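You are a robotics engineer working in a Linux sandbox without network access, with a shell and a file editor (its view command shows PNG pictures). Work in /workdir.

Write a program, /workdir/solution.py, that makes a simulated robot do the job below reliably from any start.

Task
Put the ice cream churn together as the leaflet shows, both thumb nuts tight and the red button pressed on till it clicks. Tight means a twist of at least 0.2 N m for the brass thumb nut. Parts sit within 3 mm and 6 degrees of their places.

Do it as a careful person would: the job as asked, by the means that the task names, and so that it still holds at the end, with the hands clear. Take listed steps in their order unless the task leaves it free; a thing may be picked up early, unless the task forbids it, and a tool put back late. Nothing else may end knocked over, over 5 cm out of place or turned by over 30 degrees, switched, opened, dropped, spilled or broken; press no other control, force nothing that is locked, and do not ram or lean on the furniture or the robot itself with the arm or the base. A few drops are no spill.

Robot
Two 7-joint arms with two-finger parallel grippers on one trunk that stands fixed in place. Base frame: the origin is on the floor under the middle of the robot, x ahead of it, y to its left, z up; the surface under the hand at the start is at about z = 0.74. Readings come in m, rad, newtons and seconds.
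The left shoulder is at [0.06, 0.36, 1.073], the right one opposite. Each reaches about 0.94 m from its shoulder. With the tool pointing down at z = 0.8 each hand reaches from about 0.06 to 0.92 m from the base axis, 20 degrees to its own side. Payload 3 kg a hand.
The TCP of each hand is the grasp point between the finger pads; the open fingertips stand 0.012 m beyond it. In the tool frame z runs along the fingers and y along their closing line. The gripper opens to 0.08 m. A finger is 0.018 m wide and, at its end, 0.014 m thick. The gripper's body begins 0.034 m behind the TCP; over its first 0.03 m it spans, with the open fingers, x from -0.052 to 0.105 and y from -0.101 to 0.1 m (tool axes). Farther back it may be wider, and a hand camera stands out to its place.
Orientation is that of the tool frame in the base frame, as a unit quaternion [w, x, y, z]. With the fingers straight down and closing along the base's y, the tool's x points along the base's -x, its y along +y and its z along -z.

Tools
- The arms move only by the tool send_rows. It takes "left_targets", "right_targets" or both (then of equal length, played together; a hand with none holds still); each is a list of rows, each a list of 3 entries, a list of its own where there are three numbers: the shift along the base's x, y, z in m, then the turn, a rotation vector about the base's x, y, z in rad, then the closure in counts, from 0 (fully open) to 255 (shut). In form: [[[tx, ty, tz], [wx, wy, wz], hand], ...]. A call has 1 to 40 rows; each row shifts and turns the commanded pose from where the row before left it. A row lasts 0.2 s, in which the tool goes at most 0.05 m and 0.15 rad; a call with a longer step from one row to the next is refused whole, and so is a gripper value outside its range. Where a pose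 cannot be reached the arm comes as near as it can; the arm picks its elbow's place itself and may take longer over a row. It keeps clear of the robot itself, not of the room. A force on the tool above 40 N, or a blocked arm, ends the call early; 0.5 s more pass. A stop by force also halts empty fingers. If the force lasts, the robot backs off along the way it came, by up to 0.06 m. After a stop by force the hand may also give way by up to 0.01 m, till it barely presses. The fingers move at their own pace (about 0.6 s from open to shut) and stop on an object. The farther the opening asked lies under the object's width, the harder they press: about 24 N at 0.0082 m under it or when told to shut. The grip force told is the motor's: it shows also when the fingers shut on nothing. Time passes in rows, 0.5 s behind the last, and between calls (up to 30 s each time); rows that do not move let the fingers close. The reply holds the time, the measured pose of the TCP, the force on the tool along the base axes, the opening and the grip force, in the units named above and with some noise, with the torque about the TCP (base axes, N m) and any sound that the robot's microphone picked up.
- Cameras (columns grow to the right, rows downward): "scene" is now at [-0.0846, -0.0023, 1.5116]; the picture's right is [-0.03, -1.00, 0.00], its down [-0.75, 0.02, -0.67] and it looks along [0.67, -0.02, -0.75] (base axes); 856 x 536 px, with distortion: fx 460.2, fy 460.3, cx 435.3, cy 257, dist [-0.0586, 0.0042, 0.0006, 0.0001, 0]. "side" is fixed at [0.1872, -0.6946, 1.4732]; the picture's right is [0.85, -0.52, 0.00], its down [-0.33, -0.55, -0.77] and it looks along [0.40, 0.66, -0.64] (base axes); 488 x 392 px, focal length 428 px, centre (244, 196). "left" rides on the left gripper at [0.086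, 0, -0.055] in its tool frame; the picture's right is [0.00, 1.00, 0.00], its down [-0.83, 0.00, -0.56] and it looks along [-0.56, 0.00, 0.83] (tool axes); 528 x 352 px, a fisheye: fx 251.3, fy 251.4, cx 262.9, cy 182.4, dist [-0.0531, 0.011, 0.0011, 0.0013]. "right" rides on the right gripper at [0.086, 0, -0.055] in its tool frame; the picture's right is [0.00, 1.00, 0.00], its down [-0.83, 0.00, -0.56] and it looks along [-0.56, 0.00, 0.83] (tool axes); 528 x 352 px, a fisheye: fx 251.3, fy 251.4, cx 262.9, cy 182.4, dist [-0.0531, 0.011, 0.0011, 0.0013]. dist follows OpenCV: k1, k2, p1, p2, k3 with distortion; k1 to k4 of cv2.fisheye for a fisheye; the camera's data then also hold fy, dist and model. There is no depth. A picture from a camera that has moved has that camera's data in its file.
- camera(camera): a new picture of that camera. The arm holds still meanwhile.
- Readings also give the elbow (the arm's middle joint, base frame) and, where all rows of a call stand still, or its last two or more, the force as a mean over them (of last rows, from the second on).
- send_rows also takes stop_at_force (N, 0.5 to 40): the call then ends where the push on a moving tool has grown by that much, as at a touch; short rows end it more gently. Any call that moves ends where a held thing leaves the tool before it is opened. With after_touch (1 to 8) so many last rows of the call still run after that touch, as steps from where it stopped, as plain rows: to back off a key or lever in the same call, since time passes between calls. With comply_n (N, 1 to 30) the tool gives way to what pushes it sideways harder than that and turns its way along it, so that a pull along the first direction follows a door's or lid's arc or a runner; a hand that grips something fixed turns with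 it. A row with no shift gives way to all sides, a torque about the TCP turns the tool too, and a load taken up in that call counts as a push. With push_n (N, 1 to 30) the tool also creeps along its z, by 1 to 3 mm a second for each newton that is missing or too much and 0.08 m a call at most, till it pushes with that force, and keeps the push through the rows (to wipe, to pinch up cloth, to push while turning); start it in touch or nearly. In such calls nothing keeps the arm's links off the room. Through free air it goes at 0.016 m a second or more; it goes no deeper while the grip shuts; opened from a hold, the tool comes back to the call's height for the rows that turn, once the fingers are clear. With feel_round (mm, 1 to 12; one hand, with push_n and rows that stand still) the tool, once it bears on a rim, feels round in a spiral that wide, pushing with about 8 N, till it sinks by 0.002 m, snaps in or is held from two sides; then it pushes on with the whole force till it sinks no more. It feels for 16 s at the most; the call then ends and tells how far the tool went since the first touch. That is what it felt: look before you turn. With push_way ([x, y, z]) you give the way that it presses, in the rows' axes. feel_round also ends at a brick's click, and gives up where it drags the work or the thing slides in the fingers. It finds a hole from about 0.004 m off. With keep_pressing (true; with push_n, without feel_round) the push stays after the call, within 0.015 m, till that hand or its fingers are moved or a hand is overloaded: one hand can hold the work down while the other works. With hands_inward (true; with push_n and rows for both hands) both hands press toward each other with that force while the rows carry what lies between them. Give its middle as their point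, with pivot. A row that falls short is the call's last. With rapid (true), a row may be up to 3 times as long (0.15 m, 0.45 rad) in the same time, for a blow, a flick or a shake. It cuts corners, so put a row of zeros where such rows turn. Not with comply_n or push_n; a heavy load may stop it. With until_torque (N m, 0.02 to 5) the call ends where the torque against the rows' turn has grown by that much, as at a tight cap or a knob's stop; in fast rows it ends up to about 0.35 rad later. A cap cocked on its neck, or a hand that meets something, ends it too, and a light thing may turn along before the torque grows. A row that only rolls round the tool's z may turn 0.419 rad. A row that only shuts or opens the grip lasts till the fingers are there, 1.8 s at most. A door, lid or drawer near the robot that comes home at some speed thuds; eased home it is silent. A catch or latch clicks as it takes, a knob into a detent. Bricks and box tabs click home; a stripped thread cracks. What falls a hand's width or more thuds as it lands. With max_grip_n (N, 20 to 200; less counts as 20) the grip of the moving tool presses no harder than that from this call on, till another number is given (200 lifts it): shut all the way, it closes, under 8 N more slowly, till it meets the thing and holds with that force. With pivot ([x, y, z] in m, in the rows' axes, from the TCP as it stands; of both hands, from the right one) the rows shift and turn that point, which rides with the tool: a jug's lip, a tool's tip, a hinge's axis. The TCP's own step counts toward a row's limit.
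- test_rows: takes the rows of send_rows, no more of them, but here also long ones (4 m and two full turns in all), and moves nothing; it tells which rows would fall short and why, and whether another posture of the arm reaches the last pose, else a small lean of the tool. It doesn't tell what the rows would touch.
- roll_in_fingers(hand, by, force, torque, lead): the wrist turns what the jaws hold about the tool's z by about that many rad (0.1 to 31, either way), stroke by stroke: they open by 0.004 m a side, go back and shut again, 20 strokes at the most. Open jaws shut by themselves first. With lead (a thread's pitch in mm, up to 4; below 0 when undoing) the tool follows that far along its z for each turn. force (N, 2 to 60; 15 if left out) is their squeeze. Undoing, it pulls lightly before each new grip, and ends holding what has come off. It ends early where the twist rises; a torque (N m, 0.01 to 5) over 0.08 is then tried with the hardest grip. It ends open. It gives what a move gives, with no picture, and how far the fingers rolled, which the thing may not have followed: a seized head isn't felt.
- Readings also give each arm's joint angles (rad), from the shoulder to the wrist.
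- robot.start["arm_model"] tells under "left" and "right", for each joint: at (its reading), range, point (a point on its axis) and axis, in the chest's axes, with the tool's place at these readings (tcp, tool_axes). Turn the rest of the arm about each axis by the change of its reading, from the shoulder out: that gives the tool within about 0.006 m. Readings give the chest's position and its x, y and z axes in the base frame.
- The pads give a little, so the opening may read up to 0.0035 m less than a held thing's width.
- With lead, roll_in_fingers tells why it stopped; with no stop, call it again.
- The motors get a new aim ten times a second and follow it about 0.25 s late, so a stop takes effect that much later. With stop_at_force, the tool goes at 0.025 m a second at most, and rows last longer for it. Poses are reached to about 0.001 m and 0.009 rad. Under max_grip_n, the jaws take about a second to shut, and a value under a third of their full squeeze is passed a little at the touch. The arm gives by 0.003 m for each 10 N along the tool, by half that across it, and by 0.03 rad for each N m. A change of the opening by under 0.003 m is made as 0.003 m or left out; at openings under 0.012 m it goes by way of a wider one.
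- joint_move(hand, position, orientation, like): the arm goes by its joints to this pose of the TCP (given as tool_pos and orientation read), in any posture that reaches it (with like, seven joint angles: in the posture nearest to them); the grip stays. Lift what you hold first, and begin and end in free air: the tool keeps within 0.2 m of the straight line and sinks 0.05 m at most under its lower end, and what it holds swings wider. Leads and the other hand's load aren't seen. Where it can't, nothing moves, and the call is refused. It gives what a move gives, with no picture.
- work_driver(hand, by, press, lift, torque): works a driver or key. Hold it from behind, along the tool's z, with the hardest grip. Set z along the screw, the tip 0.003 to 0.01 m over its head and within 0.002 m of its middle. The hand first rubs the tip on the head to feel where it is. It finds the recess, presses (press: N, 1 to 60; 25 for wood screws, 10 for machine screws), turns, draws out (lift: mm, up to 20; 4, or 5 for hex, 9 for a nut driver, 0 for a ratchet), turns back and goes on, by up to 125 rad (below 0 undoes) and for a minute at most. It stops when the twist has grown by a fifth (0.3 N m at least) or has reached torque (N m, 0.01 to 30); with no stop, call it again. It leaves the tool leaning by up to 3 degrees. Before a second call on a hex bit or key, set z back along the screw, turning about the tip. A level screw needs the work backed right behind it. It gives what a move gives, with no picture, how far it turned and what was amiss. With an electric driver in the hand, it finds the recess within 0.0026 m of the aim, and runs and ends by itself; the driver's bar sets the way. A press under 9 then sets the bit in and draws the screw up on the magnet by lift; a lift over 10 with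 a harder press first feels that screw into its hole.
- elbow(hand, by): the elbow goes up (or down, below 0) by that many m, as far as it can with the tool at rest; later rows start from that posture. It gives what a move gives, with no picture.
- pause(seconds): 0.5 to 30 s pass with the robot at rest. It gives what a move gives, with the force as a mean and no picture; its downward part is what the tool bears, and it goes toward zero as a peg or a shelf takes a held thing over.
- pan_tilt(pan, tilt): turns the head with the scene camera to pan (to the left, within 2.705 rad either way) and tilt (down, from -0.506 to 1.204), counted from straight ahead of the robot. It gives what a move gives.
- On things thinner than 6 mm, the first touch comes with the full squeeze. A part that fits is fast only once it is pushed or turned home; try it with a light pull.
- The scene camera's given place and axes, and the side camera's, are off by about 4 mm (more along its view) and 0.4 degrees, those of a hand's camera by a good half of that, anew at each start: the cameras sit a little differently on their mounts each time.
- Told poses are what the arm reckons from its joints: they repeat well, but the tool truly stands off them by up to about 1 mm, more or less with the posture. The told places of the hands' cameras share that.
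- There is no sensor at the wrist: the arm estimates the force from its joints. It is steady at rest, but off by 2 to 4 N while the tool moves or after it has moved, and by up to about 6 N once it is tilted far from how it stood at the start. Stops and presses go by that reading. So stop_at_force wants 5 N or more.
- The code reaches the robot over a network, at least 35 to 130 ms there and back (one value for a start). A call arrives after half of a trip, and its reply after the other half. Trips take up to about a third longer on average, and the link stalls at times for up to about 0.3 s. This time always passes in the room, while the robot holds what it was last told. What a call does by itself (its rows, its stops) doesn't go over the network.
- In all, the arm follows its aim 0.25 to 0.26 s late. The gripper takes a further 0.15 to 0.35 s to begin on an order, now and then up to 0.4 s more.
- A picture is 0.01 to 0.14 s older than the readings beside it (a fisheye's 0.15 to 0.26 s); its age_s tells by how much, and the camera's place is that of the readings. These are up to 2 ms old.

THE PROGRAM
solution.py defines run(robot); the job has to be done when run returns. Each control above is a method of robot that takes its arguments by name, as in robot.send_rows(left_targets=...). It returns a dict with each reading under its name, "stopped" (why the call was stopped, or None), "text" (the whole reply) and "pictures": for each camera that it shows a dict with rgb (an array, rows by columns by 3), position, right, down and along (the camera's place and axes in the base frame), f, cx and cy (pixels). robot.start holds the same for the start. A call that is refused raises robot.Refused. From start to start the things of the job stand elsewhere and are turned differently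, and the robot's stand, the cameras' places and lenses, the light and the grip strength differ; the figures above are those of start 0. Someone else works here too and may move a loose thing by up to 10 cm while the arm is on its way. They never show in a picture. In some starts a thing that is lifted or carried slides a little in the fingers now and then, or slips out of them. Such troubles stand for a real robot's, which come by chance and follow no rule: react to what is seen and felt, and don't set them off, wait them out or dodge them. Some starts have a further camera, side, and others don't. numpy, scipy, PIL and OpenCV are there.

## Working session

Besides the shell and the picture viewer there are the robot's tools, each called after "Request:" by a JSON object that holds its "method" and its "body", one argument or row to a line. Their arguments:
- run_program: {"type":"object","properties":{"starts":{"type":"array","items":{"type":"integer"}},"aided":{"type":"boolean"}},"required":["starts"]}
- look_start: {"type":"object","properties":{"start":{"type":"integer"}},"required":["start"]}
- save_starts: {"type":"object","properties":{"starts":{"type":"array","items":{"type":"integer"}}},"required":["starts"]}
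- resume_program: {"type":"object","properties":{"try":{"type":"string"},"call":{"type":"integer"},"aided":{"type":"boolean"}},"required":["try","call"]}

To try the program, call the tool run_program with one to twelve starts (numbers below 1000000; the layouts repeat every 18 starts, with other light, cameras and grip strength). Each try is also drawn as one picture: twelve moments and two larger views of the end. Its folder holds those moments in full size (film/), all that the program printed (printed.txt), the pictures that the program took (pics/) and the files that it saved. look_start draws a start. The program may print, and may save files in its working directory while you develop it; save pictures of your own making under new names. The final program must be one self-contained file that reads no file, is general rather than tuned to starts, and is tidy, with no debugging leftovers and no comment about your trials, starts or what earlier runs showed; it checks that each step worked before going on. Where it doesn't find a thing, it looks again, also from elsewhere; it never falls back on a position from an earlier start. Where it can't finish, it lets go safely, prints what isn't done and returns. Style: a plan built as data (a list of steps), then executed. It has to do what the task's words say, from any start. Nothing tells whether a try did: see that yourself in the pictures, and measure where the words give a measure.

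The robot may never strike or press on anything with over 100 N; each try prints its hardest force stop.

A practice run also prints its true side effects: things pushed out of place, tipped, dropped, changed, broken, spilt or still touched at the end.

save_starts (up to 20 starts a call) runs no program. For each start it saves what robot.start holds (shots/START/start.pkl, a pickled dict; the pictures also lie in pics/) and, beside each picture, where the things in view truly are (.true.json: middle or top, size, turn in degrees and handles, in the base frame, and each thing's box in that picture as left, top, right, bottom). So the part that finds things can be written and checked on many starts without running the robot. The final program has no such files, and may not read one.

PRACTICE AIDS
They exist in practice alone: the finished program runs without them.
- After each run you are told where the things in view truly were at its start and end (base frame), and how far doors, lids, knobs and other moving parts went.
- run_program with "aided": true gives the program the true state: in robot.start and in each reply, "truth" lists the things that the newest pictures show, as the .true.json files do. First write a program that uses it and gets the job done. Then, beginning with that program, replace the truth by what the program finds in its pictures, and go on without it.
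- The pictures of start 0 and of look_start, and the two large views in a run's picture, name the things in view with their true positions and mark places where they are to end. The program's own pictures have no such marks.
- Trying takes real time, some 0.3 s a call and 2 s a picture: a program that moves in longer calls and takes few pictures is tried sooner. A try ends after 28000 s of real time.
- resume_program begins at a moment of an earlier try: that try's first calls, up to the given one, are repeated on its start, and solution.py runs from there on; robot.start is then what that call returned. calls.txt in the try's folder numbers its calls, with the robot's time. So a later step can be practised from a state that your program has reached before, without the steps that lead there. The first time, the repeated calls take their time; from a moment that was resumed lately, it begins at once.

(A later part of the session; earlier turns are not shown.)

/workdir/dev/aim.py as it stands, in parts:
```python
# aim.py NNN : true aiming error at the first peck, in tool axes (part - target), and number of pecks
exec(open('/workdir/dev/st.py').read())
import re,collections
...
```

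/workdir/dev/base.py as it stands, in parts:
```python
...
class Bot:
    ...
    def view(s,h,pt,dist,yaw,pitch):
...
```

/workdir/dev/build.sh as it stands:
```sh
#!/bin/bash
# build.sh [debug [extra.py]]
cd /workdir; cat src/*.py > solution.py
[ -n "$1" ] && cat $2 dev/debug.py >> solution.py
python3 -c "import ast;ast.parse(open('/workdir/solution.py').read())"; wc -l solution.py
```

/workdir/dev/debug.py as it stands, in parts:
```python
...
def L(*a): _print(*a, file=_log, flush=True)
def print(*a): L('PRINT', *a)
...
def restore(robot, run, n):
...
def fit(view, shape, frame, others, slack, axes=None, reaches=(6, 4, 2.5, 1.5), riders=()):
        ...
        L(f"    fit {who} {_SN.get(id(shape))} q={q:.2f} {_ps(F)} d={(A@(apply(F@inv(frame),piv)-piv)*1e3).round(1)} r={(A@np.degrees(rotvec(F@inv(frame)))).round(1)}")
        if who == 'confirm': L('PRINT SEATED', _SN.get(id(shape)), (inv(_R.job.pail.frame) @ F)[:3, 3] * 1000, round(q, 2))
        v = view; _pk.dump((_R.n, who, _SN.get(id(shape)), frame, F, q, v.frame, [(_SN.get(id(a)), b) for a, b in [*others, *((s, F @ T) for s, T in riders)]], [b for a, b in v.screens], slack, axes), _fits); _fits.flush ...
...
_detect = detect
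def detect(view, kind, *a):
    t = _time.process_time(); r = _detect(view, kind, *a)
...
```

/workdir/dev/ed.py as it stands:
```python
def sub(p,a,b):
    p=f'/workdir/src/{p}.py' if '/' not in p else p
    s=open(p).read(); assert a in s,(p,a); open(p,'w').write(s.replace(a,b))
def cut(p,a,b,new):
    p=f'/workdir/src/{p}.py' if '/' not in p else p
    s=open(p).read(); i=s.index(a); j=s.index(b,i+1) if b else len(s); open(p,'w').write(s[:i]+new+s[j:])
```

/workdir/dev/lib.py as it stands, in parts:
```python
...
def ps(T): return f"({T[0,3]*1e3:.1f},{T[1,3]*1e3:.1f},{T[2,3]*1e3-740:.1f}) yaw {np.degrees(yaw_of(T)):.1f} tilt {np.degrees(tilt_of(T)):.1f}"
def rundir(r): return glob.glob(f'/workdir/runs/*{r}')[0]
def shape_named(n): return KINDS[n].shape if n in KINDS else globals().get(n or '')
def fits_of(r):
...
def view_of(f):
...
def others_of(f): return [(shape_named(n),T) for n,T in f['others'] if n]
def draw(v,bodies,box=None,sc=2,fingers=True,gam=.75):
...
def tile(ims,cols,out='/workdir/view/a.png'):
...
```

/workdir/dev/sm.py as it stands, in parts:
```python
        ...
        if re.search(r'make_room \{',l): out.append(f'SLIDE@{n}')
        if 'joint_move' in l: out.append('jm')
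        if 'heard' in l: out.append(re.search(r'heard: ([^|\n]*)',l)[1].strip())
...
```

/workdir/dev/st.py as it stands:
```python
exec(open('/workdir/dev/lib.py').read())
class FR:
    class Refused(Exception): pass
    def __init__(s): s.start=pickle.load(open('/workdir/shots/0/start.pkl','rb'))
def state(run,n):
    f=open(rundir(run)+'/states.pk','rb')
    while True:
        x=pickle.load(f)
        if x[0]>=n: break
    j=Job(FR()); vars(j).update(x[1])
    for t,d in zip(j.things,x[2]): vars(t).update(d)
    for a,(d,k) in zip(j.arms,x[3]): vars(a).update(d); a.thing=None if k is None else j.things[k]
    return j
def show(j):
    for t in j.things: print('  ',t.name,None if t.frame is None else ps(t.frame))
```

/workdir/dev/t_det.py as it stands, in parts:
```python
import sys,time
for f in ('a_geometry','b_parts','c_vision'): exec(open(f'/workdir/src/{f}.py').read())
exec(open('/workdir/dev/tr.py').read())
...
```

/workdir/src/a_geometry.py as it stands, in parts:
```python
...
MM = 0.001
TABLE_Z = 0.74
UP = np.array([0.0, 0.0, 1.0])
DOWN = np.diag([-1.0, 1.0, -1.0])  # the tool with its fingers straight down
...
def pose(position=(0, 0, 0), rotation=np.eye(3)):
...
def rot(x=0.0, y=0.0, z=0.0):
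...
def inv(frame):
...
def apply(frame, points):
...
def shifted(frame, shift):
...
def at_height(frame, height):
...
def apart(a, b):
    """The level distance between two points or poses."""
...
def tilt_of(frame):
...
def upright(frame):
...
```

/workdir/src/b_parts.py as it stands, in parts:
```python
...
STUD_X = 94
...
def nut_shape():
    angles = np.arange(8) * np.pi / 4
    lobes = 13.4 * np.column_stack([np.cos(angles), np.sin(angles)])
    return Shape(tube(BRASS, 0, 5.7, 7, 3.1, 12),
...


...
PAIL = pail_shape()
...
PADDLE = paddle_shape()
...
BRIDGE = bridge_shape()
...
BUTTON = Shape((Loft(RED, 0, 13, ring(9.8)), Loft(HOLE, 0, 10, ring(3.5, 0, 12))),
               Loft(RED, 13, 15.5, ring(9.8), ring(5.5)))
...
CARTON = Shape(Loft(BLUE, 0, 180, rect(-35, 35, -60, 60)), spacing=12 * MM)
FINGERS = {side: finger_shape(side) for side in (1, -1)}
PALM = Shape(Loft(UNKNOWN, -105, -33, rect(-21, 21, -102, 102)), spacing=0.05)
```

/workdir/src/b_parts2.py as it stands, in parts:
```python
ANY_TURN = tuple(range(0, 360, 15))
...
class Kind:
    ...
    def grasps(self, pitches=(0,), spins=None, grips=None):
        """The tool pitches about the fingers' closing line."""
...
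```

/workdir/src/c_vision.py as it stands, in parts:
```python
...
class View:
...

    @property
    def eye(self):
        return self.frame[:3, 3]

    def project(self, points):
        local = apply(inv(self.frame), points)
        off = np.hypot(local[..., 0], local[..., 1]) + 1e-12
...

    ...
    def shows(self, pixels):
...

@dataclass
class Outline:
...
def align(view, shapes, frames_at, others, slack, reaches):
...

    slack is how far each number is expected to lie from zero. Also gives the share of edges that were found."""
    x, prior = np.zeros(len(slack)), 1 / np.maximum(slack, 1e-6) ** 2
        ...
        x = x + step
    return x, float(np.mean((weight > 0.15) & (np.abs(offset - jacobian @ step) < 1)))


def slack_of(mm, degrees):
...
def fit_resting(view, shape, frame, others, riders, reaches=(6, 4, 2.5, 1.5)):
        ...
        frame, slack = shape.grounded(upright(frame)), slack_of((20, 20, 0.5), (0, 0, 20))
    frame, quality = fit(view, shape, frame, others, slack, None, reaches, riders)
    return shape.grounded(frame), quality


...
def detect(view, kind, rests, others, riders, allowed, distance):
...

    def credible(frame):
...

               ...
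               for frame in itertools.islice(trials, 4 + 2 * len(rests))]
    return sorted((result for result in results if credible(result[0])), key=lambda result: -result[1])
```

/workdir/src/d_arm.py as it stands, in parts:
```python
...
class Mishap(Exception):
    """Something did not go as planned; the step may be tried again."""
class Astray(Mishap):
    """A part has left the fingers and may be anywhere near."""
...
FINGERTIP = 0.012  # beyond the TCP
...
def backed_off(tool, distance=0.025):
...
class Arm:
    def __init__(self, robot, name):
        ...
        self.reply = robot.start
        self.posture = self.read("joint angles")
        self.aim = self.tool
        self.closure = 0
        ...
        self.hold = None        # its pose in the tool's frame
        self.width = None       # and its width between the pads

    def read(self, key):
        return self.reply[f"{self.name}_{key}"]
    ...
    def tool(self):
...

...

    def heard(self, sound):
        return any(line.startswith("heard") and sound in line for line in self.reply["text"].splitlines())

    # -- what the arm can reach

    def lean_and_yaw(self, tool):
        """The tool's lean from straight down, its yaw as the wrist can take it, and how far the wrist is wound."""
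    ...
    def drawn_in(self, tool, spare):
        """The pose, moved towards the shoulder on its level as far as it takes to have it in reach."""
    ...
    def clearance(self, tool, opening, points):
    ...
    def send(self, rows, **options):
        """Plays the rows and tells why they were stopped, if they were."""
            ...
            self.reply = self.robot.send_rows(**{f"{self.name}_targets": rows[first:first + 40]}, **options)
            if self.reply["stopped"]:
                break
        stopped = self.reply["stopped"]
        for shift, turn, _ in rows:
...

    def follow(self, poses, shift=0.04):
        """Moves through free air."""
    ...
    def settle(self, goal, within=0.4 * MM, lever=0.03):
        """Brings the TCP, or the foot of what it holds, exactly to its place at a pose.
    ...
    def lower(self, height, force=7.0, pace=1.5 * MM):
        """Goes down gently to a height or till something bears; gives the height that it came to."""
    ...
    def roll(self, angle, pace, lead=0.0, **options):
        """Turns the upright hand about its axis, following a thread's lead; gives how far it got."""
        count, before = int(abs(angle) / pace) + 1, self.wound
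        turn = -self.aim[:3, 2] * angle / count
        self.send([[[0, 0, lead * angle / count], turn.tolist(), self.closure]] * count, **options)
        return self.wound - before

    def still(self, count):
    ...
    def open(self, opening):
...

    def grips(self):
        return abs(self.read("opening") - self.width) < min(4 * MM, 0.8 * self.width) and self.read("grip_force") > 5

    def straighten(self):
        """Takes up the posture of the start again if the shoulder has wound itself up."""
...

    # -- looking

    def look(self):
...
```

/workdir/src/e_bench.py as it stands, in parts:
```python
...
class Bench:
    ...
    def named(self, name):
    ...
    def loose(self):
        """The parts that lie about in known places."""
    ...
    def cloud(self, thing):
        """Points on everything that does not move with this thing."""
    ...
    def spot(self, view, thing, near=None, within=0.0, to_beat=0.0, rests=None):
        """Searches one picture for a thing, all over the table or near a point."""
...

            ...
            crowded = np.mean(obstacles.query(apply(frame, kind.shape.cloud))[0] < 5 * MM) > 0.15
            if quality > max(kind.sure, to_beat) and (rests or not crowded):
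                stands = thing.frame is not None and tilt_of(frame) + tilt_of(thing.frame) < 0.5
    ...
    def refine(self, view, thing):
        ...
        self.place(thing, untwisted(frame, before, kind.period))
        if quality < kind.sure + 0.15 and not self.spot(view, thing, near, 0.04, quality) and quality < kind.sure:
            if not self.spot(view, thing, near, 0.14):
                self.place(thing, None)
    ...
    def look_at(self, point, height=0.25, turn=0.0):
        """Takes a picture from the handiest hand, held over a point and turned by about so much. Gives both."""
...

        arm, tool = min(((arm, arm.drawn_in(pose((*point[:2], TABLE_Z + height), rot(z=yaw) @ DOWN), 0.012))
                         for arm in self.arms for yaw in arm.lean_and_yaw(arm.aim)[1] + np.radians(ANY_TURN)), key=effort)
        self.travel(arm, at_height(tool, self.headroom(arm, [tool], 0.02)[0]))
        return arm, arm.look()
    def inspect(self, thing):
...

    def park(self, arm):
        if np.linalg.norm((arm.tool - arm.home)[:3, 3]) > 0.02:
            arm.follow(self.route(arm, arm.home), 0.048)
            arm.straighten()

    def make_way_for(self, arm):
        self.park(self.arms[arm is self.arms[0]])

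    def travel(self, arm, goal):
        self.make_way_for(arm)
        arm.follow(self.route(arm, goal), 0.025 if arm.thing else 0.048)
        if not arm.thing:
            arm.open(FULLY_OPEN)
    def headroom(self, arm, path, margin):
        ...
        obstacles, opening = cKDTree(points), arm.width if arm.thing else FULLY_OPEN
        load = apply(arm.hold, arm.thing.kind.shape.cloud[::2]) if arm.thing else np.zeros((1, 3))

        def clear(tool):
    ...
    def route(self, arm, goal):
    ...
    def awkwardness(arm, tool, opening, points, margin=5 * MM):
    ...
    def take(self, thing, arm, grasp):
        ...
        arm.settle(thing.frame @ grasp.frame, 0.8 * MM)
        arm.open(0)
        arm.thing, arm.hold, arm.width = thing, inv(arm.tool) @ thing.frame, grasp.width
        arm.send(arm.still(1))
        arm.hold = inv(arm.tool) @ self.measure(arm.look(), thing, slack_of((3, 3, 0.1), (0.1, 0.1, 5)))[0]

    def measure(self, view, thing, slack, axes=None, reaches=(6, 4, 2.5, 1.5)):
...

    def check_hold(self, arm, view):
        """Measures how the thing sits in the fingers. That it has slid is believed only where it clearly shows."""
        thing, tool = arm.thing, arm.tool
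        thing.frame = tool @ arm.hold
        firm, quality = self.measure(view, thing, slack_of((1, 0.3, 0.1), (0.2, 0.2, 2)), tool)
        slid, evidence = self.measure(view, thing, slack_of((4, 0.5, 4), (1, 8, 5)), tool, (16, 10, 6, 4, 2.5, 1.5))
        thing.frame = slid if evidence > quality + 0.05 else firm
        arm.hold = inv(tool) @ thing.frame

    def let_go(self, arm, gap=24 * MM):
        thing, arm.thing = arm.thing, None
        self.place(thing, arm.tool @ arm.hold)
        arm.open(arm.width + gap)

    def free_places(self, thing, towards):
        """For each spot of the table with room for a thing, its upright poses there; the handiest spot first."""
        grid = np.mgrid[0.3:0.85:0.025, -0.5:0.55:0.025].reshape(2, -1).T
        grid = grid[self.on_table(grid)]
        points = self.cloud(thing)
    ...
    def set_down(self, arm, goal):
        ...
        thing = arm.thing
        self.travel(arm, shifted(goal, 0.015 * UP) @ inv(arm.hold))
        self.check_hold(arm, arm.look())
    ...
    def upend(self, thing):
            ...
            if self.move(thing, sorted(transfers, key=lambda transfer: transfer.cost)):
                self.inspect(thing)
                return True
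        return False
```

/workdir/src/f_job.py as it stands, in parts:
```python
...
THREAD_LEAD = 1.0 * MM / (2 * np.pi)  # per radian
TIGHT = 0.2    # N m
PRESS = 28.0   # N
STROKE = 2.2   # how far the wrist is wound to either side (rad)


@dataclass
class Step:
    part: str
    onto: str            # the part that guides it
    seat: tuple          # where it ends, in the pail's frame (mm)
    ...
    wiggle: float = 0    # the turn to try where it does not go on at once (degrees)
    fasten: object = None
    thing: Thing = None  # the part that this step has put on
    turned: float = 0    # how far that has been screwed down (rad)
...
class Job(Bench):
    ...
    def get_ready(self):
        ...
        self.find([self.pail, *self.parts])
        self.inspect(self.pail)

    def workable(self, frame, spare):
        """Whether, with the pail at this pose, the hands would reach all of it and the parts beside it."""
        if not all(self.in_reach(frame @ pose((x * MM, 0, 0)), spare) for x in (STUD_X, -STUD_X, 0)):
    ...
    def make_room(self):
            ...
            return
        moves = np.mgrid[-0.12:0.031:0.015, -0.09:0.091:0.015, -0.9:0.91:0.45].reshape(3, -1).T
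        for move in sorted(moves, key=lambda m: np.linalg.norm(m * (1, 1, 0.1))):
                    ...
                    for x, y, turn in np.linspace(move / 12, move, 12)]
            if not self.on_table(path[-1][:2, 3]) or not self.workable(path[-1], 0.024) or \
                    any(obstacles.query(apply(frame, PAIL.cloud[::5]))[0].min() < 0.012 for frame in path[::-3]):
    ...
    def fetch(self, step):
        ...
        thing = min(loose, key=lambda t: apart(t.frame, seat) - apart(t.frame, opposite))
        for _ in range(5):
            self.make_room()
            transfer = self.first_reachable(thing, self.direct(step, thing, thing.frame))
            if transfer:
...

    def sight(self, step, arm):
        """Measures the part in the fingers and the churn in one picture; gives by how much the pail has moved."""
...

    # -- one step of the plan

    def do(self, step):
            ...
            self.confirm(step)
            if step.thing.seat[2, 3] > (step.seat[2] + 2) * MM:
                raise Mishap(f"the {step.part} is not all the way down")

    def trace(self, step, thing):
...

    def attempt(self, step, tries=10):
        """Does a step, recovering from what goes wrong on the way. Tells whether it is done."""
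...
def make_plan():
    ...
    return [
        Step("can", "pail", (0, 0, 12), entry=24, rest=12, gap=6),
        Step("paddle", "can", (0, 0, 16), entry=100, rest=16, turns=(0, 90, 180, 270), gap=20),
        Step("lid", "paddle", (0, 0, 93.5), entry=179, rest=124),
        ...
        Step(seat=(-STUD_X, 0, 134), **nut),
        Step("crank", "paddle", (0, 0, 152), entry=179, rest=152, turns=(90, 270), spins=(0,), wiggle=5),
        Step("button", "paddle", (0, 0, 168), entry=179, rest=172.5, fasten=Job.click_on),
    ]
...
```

```bash
cd /workdir; cat dev/m_par.py | head -40; python3 - <<'E'
exec(open('/workdir/dev/lib.py').read())
ims=[]
for s in (1,3,4,5,13):
    F=[f for f in fits_of(f'018_start{s}') if f['name']=='button']
    for f in ([f for f in F if f['who']=='refine'][-1],[f for f in F if f['who']=='check_hold'][-2]):
        v=view_of(f); c=v.project(apply(f['after'],BUTTON.centre)).astype(int)
        ims.append(draw(v,[(BUTTON,f['after'])],(c[0]-38,c[1]-38,c[0]+38,c[1]+38),4,False))
tile(ims[::2]+ims[1::2],5)
E
```

```text
exec(open('/workdir/dev/lib.py').read())
def bary(shape,P):
    d=shape.ends-shape.starts; t=np.clip(np.einsum('nek,ek->ne',P[:,None]-shape.starts,d)/(np.sum(d*d,1)+1e-15),0,1)
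    e=np.linalg.norm(shape.starts+t[...,None]*d-P[:,None],axis=2).argmin(1); return e,t[np.arange(len(e)),e]
def parfit(name,make,p0,groups,zs=.4):
    K=list(p0); p=np.array([p0[k] for k in K],float); p00=p.copy(); nP=len(p)
    G=[pose((*np.median([f['after'][:2,3] for f in g],0),TABLE_Z),rot(z=yaw_of(g[0]['after']))) for g in groups]
    V=[(i,view_of(f),others_of(f)) for i,g in enumerate(groups) for f in g]
    x=np.zeros(4*len(G)+3*len(V)); prior=np.r_[[1/2**2]*nP,[1/25,1/25,1/zs**2,1/25]*len(G),[1/.2**2]*3*len(V)]
    def fr(x,i,k): a=x[4*i:4*i+4]; return pose(G[i][:3,3]+(a[:3]+x[4*len(G)+3*k:][:3])*MM,rot(z=np.radians(a[3]))@G[i][:3,:3])
    for reach in (4,3,2,2,1.5,1.5):
        S=make(**dict(zip(K,p))); SS=[make(**dict(zip(K,p+.01*e))) for e in np.eye(nP)]; J=[];O=[];W=[]
        for k,(i,v,oth) in enumerate(V):
            T=fr(x,i,k); e=outline(v,S,T,oth); o,w=match(v,e,reach); idx,t=bary(S,e.points)
            j=np.zeros((len(o),nP+len(x)))
            for n,s in enumerate(SS): j[:,n]=np.sum((v.project(apply(T,s.starts[idx]+t[:,None]*(s.ends-s.starts)[idx]))-e.pixels)*e.normals,1)/.01
            for n in [*range(4*i,4*i+4),*range(4*len(G)+3*k,4*len(G)+3*k+3)]: j[:,nP+n]=np.sum((v.project(apply(fr(x+.01*np.eye(len(x))[n],i,k),e.points))-e.pixels)*e.normals,1)/.01
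            J.append(j);O.append(o);W.append(w)
        J=np.vstack(J);O=np.concatenate(O);W=np.concatenate(W); st=np.zeros(J.shape[1])
        for sp in np.geomspace(reach,max(reach/4,.4),6):
            A=J.T*W/(1+((O-J@st)/sp)**2); H=A@J+np.diag(prior); st=np.linalg.solve(H,A@O-prior*np.r_[p-p00,x])
        p+=st[:nP]; x+=st[nP:]
    sd=np.sqrt(np.diag(np.linalg.inv(H)))
    print(name,'q%.2f'%np.mean((W>.15)&(abs(O-J@st)<1)),' '.join(f'{k}={a:.2f}({s:.2f})' for k,a,s in zip(K,p,sd)))
    print('   ',[(G[i][:3,3]*1e3+x[4*i:4*i+3]-(0,0,740)).round(1).tolist() for i in range(len(G))],'view sd',x[4*len(G):].reshape(-1,3).std(0))
def groups(name,runs=('016_start0','016_start2','016_start17')):
    return [g for g in ([f for f in fits_of(r) if f['name']==name and f['who']=='run'] for r in runs) if len(g)>2]
if __name__=='__main__':
    parfit('button',lambda r0,r1,h1,r2,h2:Shape(Loft(RED,0,h1,ring(r0),ring(r1)),Loft(RED,h1,h2,ring(r1),ring(r2))),dict(r0=9.6,r1=9.8,h1=13.3,r2=6.5,h2=15.4),groups('button'))
    oc=lambda r:r*np.c_[np.cos(np.arange(8)*np.pi/4),np.sin(np.arange(8)*np.pi/4)]
    parfit('nut',lambda rh,h1,rl,h2,rb:Shape(tube(BRASS,0,h1,rh,rb,12),(Loft(BRASS,h1,h2,oc(rl)),Loft(HOLE,h1,h2,ring(rb,0,12)))),dict(rh=7,h1=5.5,rl=13.3,h2=15.4,rb=2.9),groups('nut'))
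    def crank(r,h,s,t,re,L,k0,k1,z1,k2,z2):
        sq=rect(-s,s,-s,s); return Shape((Loft(BLACK,0,h,ring(r)),Loft(HOLE,0,h,sq)),(Loft(BLACK,0,t,oblong(0,r-.1,L,re)),Loft(HOLE,0,t,sq)),Loft(WOOD,t,z1,ring(k0,L,16),ring(k1,L,16)),Loft(WOOD,z1,z2,ring(k1,L,16),ring(k2,L,16)))
    parfit('crank',crank,dict(r=12.6,h=15.8,s=4.3,t=6.3,re=8.7,L=60,k0=6.3,k1=10,z1=30,k2=9.5,z2=42),groups('crank'))
    def paddle(r,z1,s,z2,rp,z3,rt,z4,w,b0,b1,b2,wi,t):
        so=[Loft(WHITE,0,z1,ring(r,0,12),weight=2),Loft(WHITE,z1,z2,rect(-s,s,-s,s),weight=3),Loft(WHITE,z2,z3,ring(rp,0,12),weight=3),Loft(WHITE,z3,z4,ring(rp,0,12),ring(rt,0,12),weight=3)]
        for a,b,c,d in ((0,b0,-w,w),(b1,b2,-w,w),(b0,b1,wi,w),(b0,b1,-w,-wi),(30.5,37.5,-22,22)): so+=[Loft(WHITE,a,b,rect(c,d,-t,t)),Loft(WHITE,a,b,rect(-t,t,c,d))]
        return Shape(*so)
    parfit('paddle',paddle,dict(r=6.1,z1=133,s=4,z2=153.5,rp=3.1,z3=161.5,rt=1.8,z4=163,w=38.4,b0=8,b1=60.5,b2=68,wi=31.4,t=2),groups('paddle'))
    parfit('lid',lambda r0,z0,r1,z1,r2,z2,rb:Shape(tube(BLUE,0,z0,r0,rb,32),tube(BLUE,z0,z1,r1,rb,32),tube(BLUE,z1,z2,r2,rb)),dict(r0=39.5,z0=6.5,r1=44.8,z1=10.6,r2=13.7,z2=27.6,rb=6.5),groups('lid'))
```

View /workdir/view/a.png

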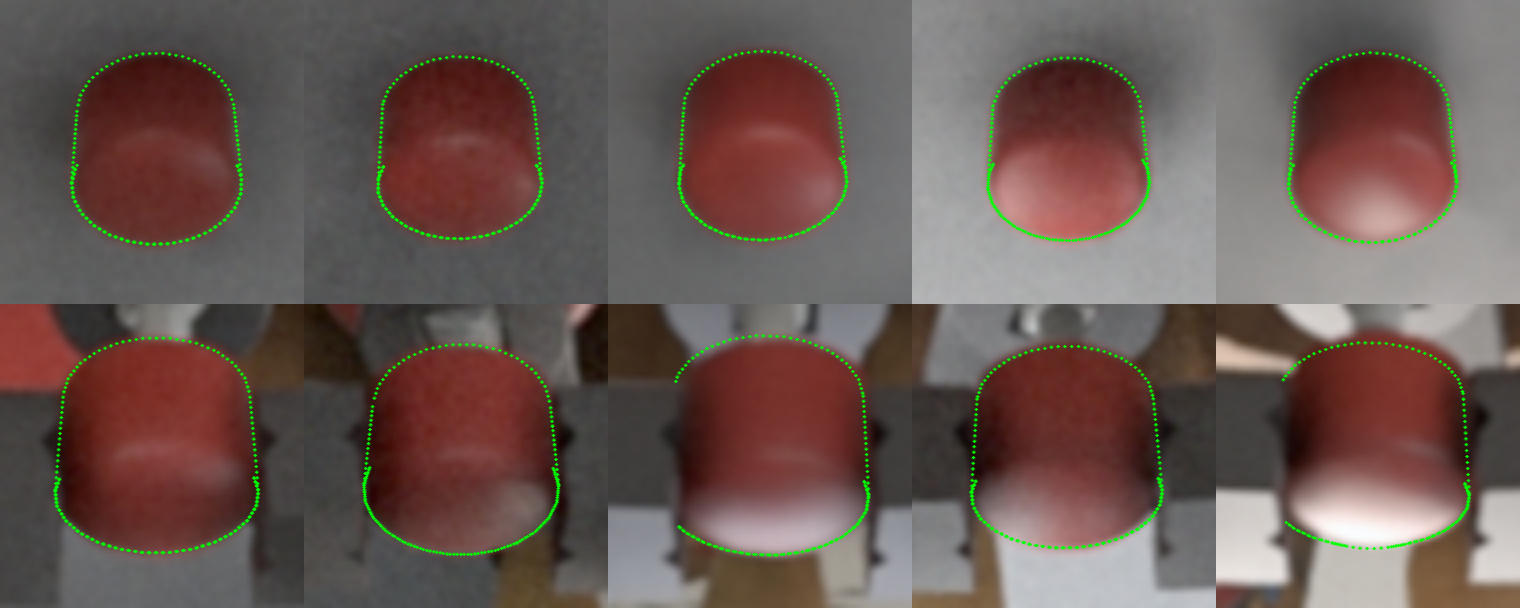

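```bash
cd /workdir; cp -r src /tmp/src_018; python3 - <<'E'
exec(open('/workdir/dev/ed.py').read())
# --- vision
sub('c_vision','''    slack is how far each number is expected to lie from zero. Also gives the share of edges that were found."""''','''    slack is how far each number is expected to lie from zero. Also gives the share of edges that were found;
    shapes that go together may have some play."""''')
sub('c_vision','''    return x, float(np.mean((weight > 0.15) & (np.abs(offset - jacobian @ step) < 1)))''','''    return x, float(np.mean((weight > 0.15) & (np.abs(offset - jacobian @ step) < (1 if len(shapes) == 1 else reach))))''')
sub('c_vision','''    frame, quality = fit(view, shape, frame, others, slack, None, reaches, riders)
''','''    if riders:
        reaches = np.maximum(reaches, 1.5 * MM * view.focal[0] / np.linalg.norm(view.eye - frame[:3, 3]))
    frame, quality = fit(view, shape, frame, others, slack, None, reaches, riders)
''')
sub('c_vision','''    return sorted((result for result in results if credible(result[0])), key=lambda result: -result[1])''','''    return sorted((result for result in results if credible(result[0])), key=lambda result: -likelihood(*result))''')
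sub('c_vision','''def detect(view,''','''def likelihood(frame, quality):
    """Things stand upright far more often than not, so it takes a clearly better match to believe otherwise."""
    return quality - 0.15 * (tilt_of(frame) > 1)


def detect(view,''')
E
cat > dev/t_hold.py <<'E'
# multi-hypothesis slide fit on logged first check_hold fits
exec(open('/workdir/dev/st.py').read())
import time
for r in sys.argv[1:]:
    F=fits_of(r.replace('/','_start')); out=[]
    for a,f in zip(F,F[1:]):
        if a['who']=='take' and f['who']=='check_hold':
            v=view_of(f); S=shape_named(f['name']); tool=f['axes']; res=[]
            for drop in (0,.007,.014):
                G,q=fit(v,S,shifted(f['before'],drop*tool[:3,2]),others_of(f),slack_of((3,.5,3),(3,8,5)),tool,(16,10,6,4,2.5,1.5))
                res.append('%d:%.0f'%(q*100,(f['before'][2,3]-G[2,3])*1e3)+('t%.0f'%np.degrees(tilt_of(G)) if tilt_of(G)>.03 else ''))
            out.append(f"{f['name'][:3]}@{f['n']} {f['q']*100:.0f} "+' '.join(res))
    print(r,' | '.join(out))
E
python3 dev/t_hold.py 018/14 018/12 018/13 018/7 018/0 018/3 018/4
```

```text
018/14 can@21 70 68:2 67:2 25:6t9 | pad@48 48 50:-3 54:5t2 85:16t3 | pad@194 36 43:-2t2 54:4t2 84:16t3 | pad@347 36 58:-0t4 66:9 80:16 | pad@500 94 94:-0 94:0 92:2 | lid@524 97 96:-0 96:-0 96:-0 | bri@553 83 83:-0 83:-0 34:3t2 | bri@571 84 82:-0 82:-0 27:6t3 | nut@597 67 75:-1 75:-1 23:9t17 | nut@615 60 59:-1 46:0t2 21:14t24 | nut@736 61 67:-1 67:-0 32:6t15 | cra@1009 88 92:-0t2 91:-0t2 28:14t16 | but@1055 63 66:1t7 57:2t8 64:-6t49
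018/12 can@37 67 71:-1 71:-1 19:15 | pad@61 48 68:4t2 66:5 54:19t6 | pad@80 95 94:-0 94:-0 74:4 | lid@106 29 99:6 98:6 98:6 | bri@135 81 83:1 83:1 9:11t11 | nut@159 68 78:-2 77:-2 24:12t9 | nut@319 80 80:0 80:1 22:16t7 | cra@503 79 83:1 83:1 16:4t34 | cra@521 68 89:0t3 88:1t3 26:13t11 | but@546 57 65:0t2 58:0t2 47:-1t29 | but@563 26 59:2t10 59:2t8 28:4t3
018/13 can@34 17 77:5 77:5 75:5 | pad@61 83 80:0 82:0 67:2 | lid@86 93 91:-1 92:-1 92:-1 | lid@103 89 97:1 96:1 98:1 | bri@126 95 93:-0 93:-0 42:-5t53 | bri@144 78 77:0 77:0 77:0 | nut@175 72 74:0 72:0 16:15t4 | nut@292 55 68:1t2 67:2 21:13t10 | cra@471 83 83:0 84:0 69:1t2 | cra@488 59 68:0t2 54:2t8 28:15t6 | but@512 32 43:-1t5 29:2t21 27:8t22
018/7 can@20 67 78:2 77:2 31:7t9 | pad@47 90 90:-1 88:-0 62:8t2 | lid@73 91 91:-0 91:-0 92:-0 | bri@113 90 89:0 89:0 90:0 | nut@139 48 82:-2 74:-2t2 34:6t9 | nut@157 70 76:-1 76:-1 24:17t7 | nut@311 74 81:-2t2 86:-2t2 18:12t5 | cra@524 85 86:-1 86:-1 57:3t13 | cra@543 88 90:-0 90:-0 89:-0 | cra@610 90 94:-1 94:-1 25:13t15 | cra@779 63 93:-1t4 94:-1t4 44:2 | but@878 53 64:-0t4 60:-0t5 46:2t7
018/0 can@21 75 76:0 76:0 22:5t9 | pad@46 92 91:-0 92:0 92:1 | lid@69 95 95:-0 96:-0 95:-0 | bri@95 18 91:6 90:6 90:6 | nut@120 70 78:-1 73:-1 47:4t21 | nut@140 66 77:-2 77:-2 22:12t12
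018/3 can@36 73 73:1 74:1 30:4t8 | pad@61 81 82:-1 82:-0 82:-0 | lid@87 97 95:-0 94:-0 96:-0 | bri@125 93 94:0 93:0 15:9t6 | bri@142 91 90:-0 91:-0 27:9t20 | nut@166 40 30:3t17 42:6t18 38:7t12 | nut@183 71 74:-1 79:-1 17:11t12 | nut@337 80 81:-1 80:-1 18:14t6 | cra@465 62 78:-1t2 78:-1t2 22:14t6 | but@488 32 66:-1t10 63:-1t12 25:7t8
018/4 can@19 72 75:-0 76:-0 26:3t6 | pad@43 94 95:-1 91:-0 62:8t2 | lid@68 94 97:-0 96:-0 97:-0 | bri@94 89 89:-0 89:-0 90:-0 | bri@112 62 72:-1 72:-1 12:13t14 | nut@136 60 76:-2t2 21:4t23 12:11t17 | nut@276 70 71:-1t2 34:3t28 21:4t15 | cra@438 90 88:-0 89:-0 25:14t15 | cra@455 72 70:-2t5 75:-1 25:14t7 | but@478 36 45:-2t6 37:-2 31:6t14
```

```bash
cd /workdir; python3 - <<'E'
exec(open('/workdir/dev/ed.py').read())
sub('b_parts','lobes = 13.4','lobes = 13.6')
# --- arm
sub('d_arm','''        self.width = None       # and its width between the pads
''','''        self.width = None       # and its width between the pads
        self.sounds = ""        # what the microphone has picked up
''')
cut('d_arm','    def heard(self','    # -- what the arm can reach','')
sub('d_arm','''            if self.reply["stopped"]:
                break
''','''            self.sounds += "".join(line for line in self.reply["text"].splitlines() if line.startswith("heard"))
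            if self.reply["stopped"]:
                break
''')
sub('d_arm','''    def grips(self):''','''    def shut(self, squeeze=200):
        self.closure = 255
        self.send(self.still(1), max_grip_n=squeeze)

    def grips(self):''')
sub('d_arm','''    # -- what the arm can reach''','''    @property
    def swivel(self):
        """How far the elbow has swung out to the side."""
        return abs(self.read("joint angles")[2])

    # -- what the arm can reach''')
sub('d_arm','''        self.posture = self.read("joint angles")
''','')
cut('d_arm','    def straighten','    # -- looking','''    def raise_elbow(self):
        self.reply = self.robot.elbow(hand=self.name, by=0.3)
        self.aim = self.tool

''')
# --- bench
cut('e_bench','    def park(self','    def travel(','''    def park(self, arm):
        if np.linalg.norm((arm.tool - arm.home)[:3, 3]) > 0.02:
            arm.follow(self.route(arm, arm.home), 0.048)
        if arm.swivel > 0.6:
            arm.raise_elbow()

    def make_way_for(self, arm):
        self.park(self.arms[arm is self.arms[0]])
        if arm.swivel > 1.4 and not arm.thing:
            self.park(arm)

''')
sub('e_bench','''        load = apply(arm.hold, arm.thing.kind.shape.cloud[::2]) if arm.thing else np.zeros((1, 3))
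''','''        load = np.zeros((1, 3))
        if arm.thing:
            load = apply(arm.hold, arm.thing.kind.shape.cloud[::2])
            load = np.vstack([load, load + SLIDE * UP])
''')
sub('e_bench','''LEANS =''','''SLIDE = 0.01               # allowance for a load that slides down in the fingers
LEANS =''')
sub('e_bench','''        arm.open(0)
        arm.thing, arm.hold, arm.width = thing, inv(arm.tool) @ thing.frame, grasp.width
        arm.send(arm.still(1))
        arm.hold = inv(arm.tool) @ self.measure(arm.look(), thing, slack_of((3, 3, 0.1), (0.1, 0.1, 5)))[0]
''','''        arm.shut()
        off_centre = (inv(arm.tool) @ thing.frame @ grasp.frame)[1, 3]
        self.place(thing, shifted(thing.frame, -off_centre * arm.tool[:3, 1]))
        arm.thing, arm.hold, arm.width = thing, inv(arm.tool) @ thing.frame, grasp.width
        arm.send(arm.still(1))
        frame, quality = self.measure(arm.look(), thing, slack_of((3, 3, 0.1), (0.1, 0.1, 5)))
        arm.hold, arm.width = inv(arm.tool) @ (frame if quality > 0.55 else thing.frame), arm.read("opening")
''')
cut('e_bench','    def check_hold','    def let_go','''    def check_hold(self, arm, view):
        """Measures how the thing sits in the fingers; that it has slid is believed only where it clearly shows.

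        Tells whether the result can be trusted: the pads sink in farther when a thing hangs at their edge."""
        thing, tool = arm.thing, arm.tool
        shape, held = thing.kind.shape, tool @ arm.hold
        thing.frame, swing = held, np.array([3, 8]) * (shape.radius > 0.025)
        fits = [(held, 0.55), self.measure(view, thing, slack_of((1, 0.3, 0.1), (0.2, 0.2, 2)), tool)]
        for drop in (3 * MM, 14 * MM):
            thing.frame = shifted(held, drop * tool[:3, 2])
            frame, quality = self.measure(view, thing, slack_of((3, 0.5, 3), (*swing, 5)), tool, (16, 9, 5, 2.5, 1.5))
            rise = max((apply(frame, shape.centre) - apply(held, shape.centre))[2], 0)
            fits.append((frame, quality - 0.05 - 0.1 * rise / MM))
        thing.frame, quality = max(fits, key=lambda result: result[1])
        arm.hold = inv(tool) @ thing.frame
        return quality > 0.7 or arm.read("opening") > arm.width - 0.45 * MM

''')
sub('e_bench','shifted(goal, 0.015 * UP) @ inv(arm.hold))','shifted(goal, (0.012 + SLIDE) * UP) @ inv(arm.hold))')
sub('e_bench','''        arm, tool = min(((arm, arm.drawn_in(pose((*point[:2], TABLE_Z + height), rot(z=yaw) @ DOWN), 0.012))
                         for arm in self.arms for yaw in arm.lean_and_yaw(arm.aim)[1] + np.radians(ANY_TURN)), key=effort)
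''','''        choices = [(arm, arm.drawn_in(pose((*point[:2], TABLE_Z + height), rot(z=yaw) @ DOWN), 0.012))
                   for arm in self.arms for yaw in arm.lean_and_yaw(arm.aim)[1] + np.radians(ANY_TURN)]
        arm, tool = min(choices, key=effort)
''')
sub('e_bench','''            if quality > max(kind.sure, to_beat) and (rests or not crowded):''','''            if quality > kind.sure and likelihood(frame, quality) > to_beat and (rests or not crowded):''')
sub('e_bench','''        if quality < kind.sure + 0.15 and not self.spot(view, thing, near, 0.04, quality) and quality < kind.sure:
''','''        doubt = thing.fallen or quality < kind.sure + 0.15
        if doubt and not self.spot(view, thing, near, 0.04, likelihood(frame, quality) + 0.02) and quality < kind.sure:
''')
# --- job
sub('f_job','''    fasten: object = None
''','''    tries: int = 24      # how often it is offered before it is taken anew
    sag: float = 0       # how far it tips under its own weight once it is on (degrees)
    fasten: object = None
''')
sub('f_job','''        return apart(seat, np.array(self.seat) * MM) < 3 * MM and tilt_of(seat) < np.radians(5) and \\
            self.seat[2] - 3 < seat[2, 3] / MM < highest + 3''','''        return apart(seat, np.array(self.seat) * MM) < 4.5 * MM and tilt_of(seat) < np.radians(4 + self.sag) and \\
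            self.seat[2] - 4 < seat[2, 3] / MM < highest + 4''')
cut('f_job','    def workable','        moves = np.mgrid','''    def openings(self):
        """For each loose part near the pail, the ways to take it if the pail were not there."""
        frame = self.pail.frame
        self.place(self.pail, None)
        ways = {part: list(self.takings(part, part.kind.grasps(LEANS), 8 * MM)) for part in self.loose()
                if apart(part.middle, frame) < 0.4 and tilt_of(part.frame) < 0.1 and part.frame[2, 3] < TABLE_Z + 0.01}
        self.place(self.pail, frame)
        return {part: takings for part, takings in ways.items() if takings}

    def workable(self, frame, openings, spare):
        """Whether, with the pail at this pose, the hands would reach all of it and the parts around it."""
        if not all(self.in_reach(frame @ pose((x * MM, 0, 0)), spare) for x in (STUD_X, -STUD_X, 0)):
            return False
        points = apply(frame, CHURN)
        return all(any(self.awkwardness(arm, part.frame @ grasp.frame, grasp.gape, points, spare / 2) < np.inf
                       for arm, grasp in takings) for part, takings in openings.items())

    def make_room(self):
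        """Slides the pail by an ear, but only where that is needed and helps, and no farther than it takes."""
        pail, start, openings = self.pail, self.pail.frame, self.openings()
        if self.workable(start, openings, 0.012):
            return
        obstacles = cKDTree(self.cloud(pail))
''')
sub('f_job','self.workable(path[-1], 0.024)','self.workable(path[-1], openings, 0.024)')
sub('b_parts','''FINGERS =''','''CHURN = np.vstack([PAIL.cloud, PADDLE.corners + 16 * MM * UP, BRIDGE.cloud + 126 * MM * UP])  # the room it will take
FINGERS =''')
sub('f_job','''        self.inspect(self.pail)

''','''        self.inspect(self.pail)
        self.make_room()

''')
sub('f_job','''        for _ in range(5):
            self.make_room()
            transfer''','''        for _ in range(4):
            transfer''')
sub('f_job','''        self.inspect(thing)
        raise Mishap(f"no hand''','''        self.inspect(thing)
        self.make_room()
        raise Mishap(f"no hand''')
cut('f_job','    def sight(','    # -- one step of the plan','''    def sight(self, arm, guide):
        """Measures the part in the fingers and the churn in one picture; tells whether the pail is where it was."""
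        view = arm.look()
        if not self.check_hold(arm, view):
            raise Mishap(f"the {arm.thing.name} hangs loosely in the fingers")
        return self.check_churn(view, guide) < 4 * MM

    def insert(self, step, arm, goal):
        """Lowers the part to its place. Where it bears too soon, it is lifted a little and offered a bit aside."""
        offers = [pose((x * MM, y * MM, 0)) for x, y in SEARCH]
        for k, turn in enumerate((1, -1, 2, -2, 4, -4) if step.wiggle else ()):
            offers.insert(5 + 3 * k, pose(rotation=rot(z=np.radians(turn * step.wiggle))))
        level, queue, found = step.entry, offers[:step.tries], np.eye(4)
        while queue:
            offer = found @ queue.pop(0)
            home, over = (self.tool_for(step, arm, goal, height) @ offer for height in (step.rest, level + 2.5))
            if arm.clearance(home, arm.width, self.cloud(arm.thing)) <= 0:
                raise Mishap(f"the {step.part} has slid too far in the fingers")
            arm.settle(over, lever=arm.thing.kind.shape.radius * bool(step.wiggle))
            lands = step.rest == step.seat[2] or step.fasten
            left = (arm.lower(home[2, 3] - 2 * MM * bool(lands)) - home[2, 3]) / MM
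            if left < 2.5:
                return
            if step.rest + left < level - 3:
                level, queue, found = step.rest + left, offers[:step.tries], offer
            arm.follow([shifted(arm.aim, 4 * MM * UP)])
            if not self.sight(arm, self.pail):
                raise Mishap("the pail has moved")
        raise Mishap(f"the {step.part} does not go on")

    def put_on(self, step):
        arm, goal = self.fetch(step)
        thing, guide, high = arm.thing, self.named(step.onto)[0], max(step.entry + 16, 160)
        for _ in range(3):
            self.travel(arm, self.tool_for(step, arm, goal, high))
            if self.sight(arm, guide):
                break
        arm.follow([self.tool_for(step, arm, goal, height) for height in (high, step.entry + 10)], 0.015)
        self.sight(arm, guide)
        self.insert(step, arm, goal)
        self.let_go(arm, step.gap * MM)
        seat = at_height(upright(inv(self.pail.frame) @ thing.frame), (step.rest if step.fasten else step.seat[2]) * MM)
        step.thing, thing.seat = thing, seat @ pose(rotation=rot(y=np.radians(step.sag)))
        self.place(thing, self.pail.frame @ thing.seat)
        arm.follow([backed_off(arm.aim)], 0.015)

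    def confirm(self, step):
        """Checks that the step's part sits in its place, if need be from another side. Gives the arm over it."""
        thing = step.thing
        for turn in (0, 1.6):
            arm, view = self.look_at(thing.frame[:3, 3], max(step.entry, 150) * MM + 0.035, turn)
            self.check_churn(view, self.pail)
            frame, quality = self.measure(view, thing, slack_of((1.5, 1.5, 1.5), (0.5, 0.5, 10)))
            if quality > 0.5 and step.holds(inv(self.pail.frame) @ frame):
                self.place(thing, self.measure(view, thing, slack_of((1.5, 1.5, 0), (0, 0, 10)))[0])
                return arm
        raise Astray(thing, "does not sit in its place")

    # -- fastening

    def screw_down(self, step, arm):
        """Runs a nut down its stud in long strokes, then nudges it on till the wrist has felt it tight many times."""
        nut, grasp = step.thing, step.thing.kind.grasps()[0]
        thread, felt = (step.rest - step.seat[2]) * MM / THREAD_LEAD, 0
        arm.width = grasp.width
        arm.open(arm.width + step.gap * MM)
        while felt < 6:
            left = thread - step.turned
            if left < -10:
                step.turned = thread
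                raise Mishap("the nut does not get tight")
            self.place(nut, at_height(nut.frame, TABLE_Z + step.seat[2] * MM + max(left, 0) * THREAD_LEAD))
            stroke = np.clip(left - 0.6, 0.15 if felt else 0.2, 2 * STROKE)
            place = apply(nut.frame, grasp.frame[:3, 3])
            if arm.wound - stroke < -STROKE - 0.1 or arm.tool[2, 3] > place[2] + 0.01:
                arm.roll(STROKE - arm.wound, 0.4)
                arm.settle(pose(place, arm.aim[:3, :3]), 0.7 * MM, 0)
            arm.shut(NUT_SQUEEZE)
            if not arm.grips():
                arm.open(arm.width + step.gap * MM)
                raise Astray(nut, "is not on its stud")
            turn, stopped = arm.roll(-stroke, np.clip(stroke / 5, 0.04, 0.28), THREAD_LEAD * (left > 0),
                                     until_torque=1.5 * TIGHT)
            step.turned -= turn
            self.place(nut, nut.frame @ pose(rotation=rot(z=turn)))
            loaded = arm.read("torque")[2]
            arm.open(arm.width + step.gap * MM)
            felt = felt + bool(stopped or loaded - arm.read("torque")[2] >= TIGHT) if -turn < 0.3 else 0
        arm.follow([backed_off(arm.aim)], 0.015)

    def click_on(self, step, arm):
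        """Presses the button home with the shut fingertips."""
        top = apply(step.thing.frame, (0, 0, BUTTON.corners[:, 2].max() + FINGERTIP))
        arm.shut()
        arm.settle(pose(top + 5 * MM * UP, arm.aim[:3, :3]), lever=0)
        arm.lower(top[2] - 0.018, PRESS, MM)
        arm.follow([backed_off(arm.aim)], 0.015)
        if not any(sound in each.sounds for sound in ("click", "snap") for each in self.arms):
            raise Mishap("the button has not clicked")

''')
sub('d_arm','''following a thread's lead; gives how far it got."""''','''following a thread's lead; gives how far it got and why it stopped."""''')
sub('d_arm','''        self.send([[[0, 0, lead * angle / count], turn.tolist(), self.closure]] * count, **options)
        return self.wound - before''','''        stopped = self.send([[[0, 0, lead * angle / count], turn.tolist(), self.closure]] * count, **options)
        return self.wound - before, stopped''')
sub('f_job','''            if step.thing.seat[2, 3] > (step.seat[2] + 2) * MM:
                raise Mishap(f"the {step.part} is not all the way down")
''','')
cut('f_job','TIGHT = 0.2','@dataclass','''TIGHT = 0.2         # N m
NUT_SQUEEZE = 28.0  # N; with it the fingers slip on a tight nut before the whole pail turns along
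PRESS = 28.0        # N
STROKE = 2.2        # how far the wrist is wound to either side (rad)
SEARCH = sorted(itertools.product(0.85 * np.arange(-4, 5), repeat=2),  # mm in the tool's axes; the camera
                key=lambda spot: np.hypot(spot[0], 2.2 * spot[1]))     # tells y far better than x


''')
sub('f_job','entry=24, rest=12, gap=6)','entry=24, rest=12, gap=6, tries=3)')
sub('f_job','turns=(0, 90, 180, 270), gap=20)','turns=(0, 90, 180, 270), gap=20, tries=5)')
sub('f_job','spins=(0,), wiggle=5)','spins=(0,), wiggle=5, sag=4.5)')
sub('f_job','(0, 0, 168), entry=179, rest=172.5','(0, 0, 171), entry=179, rest=172')
sub('f_job','tries=10):','tries=12):')
# debug
sub('/workdir/dev/debug.py',"if who == 'confirm': L(","if who == 'confirm' and slack[2]: L(")
sub('/workdir/dev/sm.py',"'joint_move' in l: out.append('jm')","' elbow ' in l: out.append('elb')")
E
cat > dev/x_elbow.py <<'E'

def run(robot):
    j = restore(robot, '018_start2', 375)
    plan = make_plan()
    j.attempt(plan[6], 2)
E
dev/build.sh debug dev/x_elbow.py; grep -n "^#375 " runs/018_start2/log.txt | cut -c1-100; sed -n '375p' runs/018_start2/calls.txt | cut -c1-100
cat > /tmp/t.py <<'E'
exec(open('/workdir/dev/st.py').read())
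import time
for s in (0,1,2,3,4,5,7,12,13,14,16,17):
    n=int([l for l in open(rundir(f'018_start{s}')+'/log.txt') if 'test_rows' in l][0].split()[0][1:])
    j=state(f'018_start{s}',n-1); t=time.process_time(); o=j.openings(); t1=time.process_time()-t
    j.first_reachable=lambda th,tr:tr[0] if tr else None
    class Done(Exception): pass
    def fr(th,tr):
        if tr: raise Done(ps(j.pail.frame)+' -> '+ps(tr[0].goal))
    j.first_reachable=fr
    try: j.make_room(); r=j.workable(j.pail.frame,o,.012)
    except Done as e: r=e
    print(s,r,'%.1f %.1f'%(t1,time.process_time()-t))
E
python3 /tmp/t.py
```

```text
1637 solution.py
765:#375  relay>move>set_down {right: 3} t=662.9 (473.2,-249.6,39.9) F[1.4,-1.0,-0.8] Tz-0.05 o=48.6
375 662.9 s send_rows
0 True 3.6 7.3
1 True 2.0 4.0
2 True 2.6 5.3
3 (688.9,100.1,0.0) yaw 90.1 tilt 0.0 -> (688.9,40.1,0.0) yaw 90.1 tilt 0.0 2.4 16.8
4 True 1.8 3.7
5 (727.7,-131.6,0.0) yaw 166.4 tilt 0.0 -> (712.7,-146.6,0.0) yaw 166.4 tilt 0.0 2.3 5.0
7 (588.9,35.7,0.0) yaw 6.7 tilt 0.0 -> (573.9,5.7,0.0) yaw -19.1 tilt 0.0 2.2 19.2
12 (768.9,-2.8,0.0) yaw 101.5 tilt 0.0 -> (738.9,-2.8,0.0) yaw 101.5 tilt 0.0 2.9 5.9
13 (781.2,-40.5,0.0) yaw 4.5 tilt 0.0 -> (706.2,-100.5,0.0) yaw -21.3 tilt 0.0 3.2 7.6
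14 True 2.8 5.8
16 False 2.9 202.8
17 True 3.4 6.9
```

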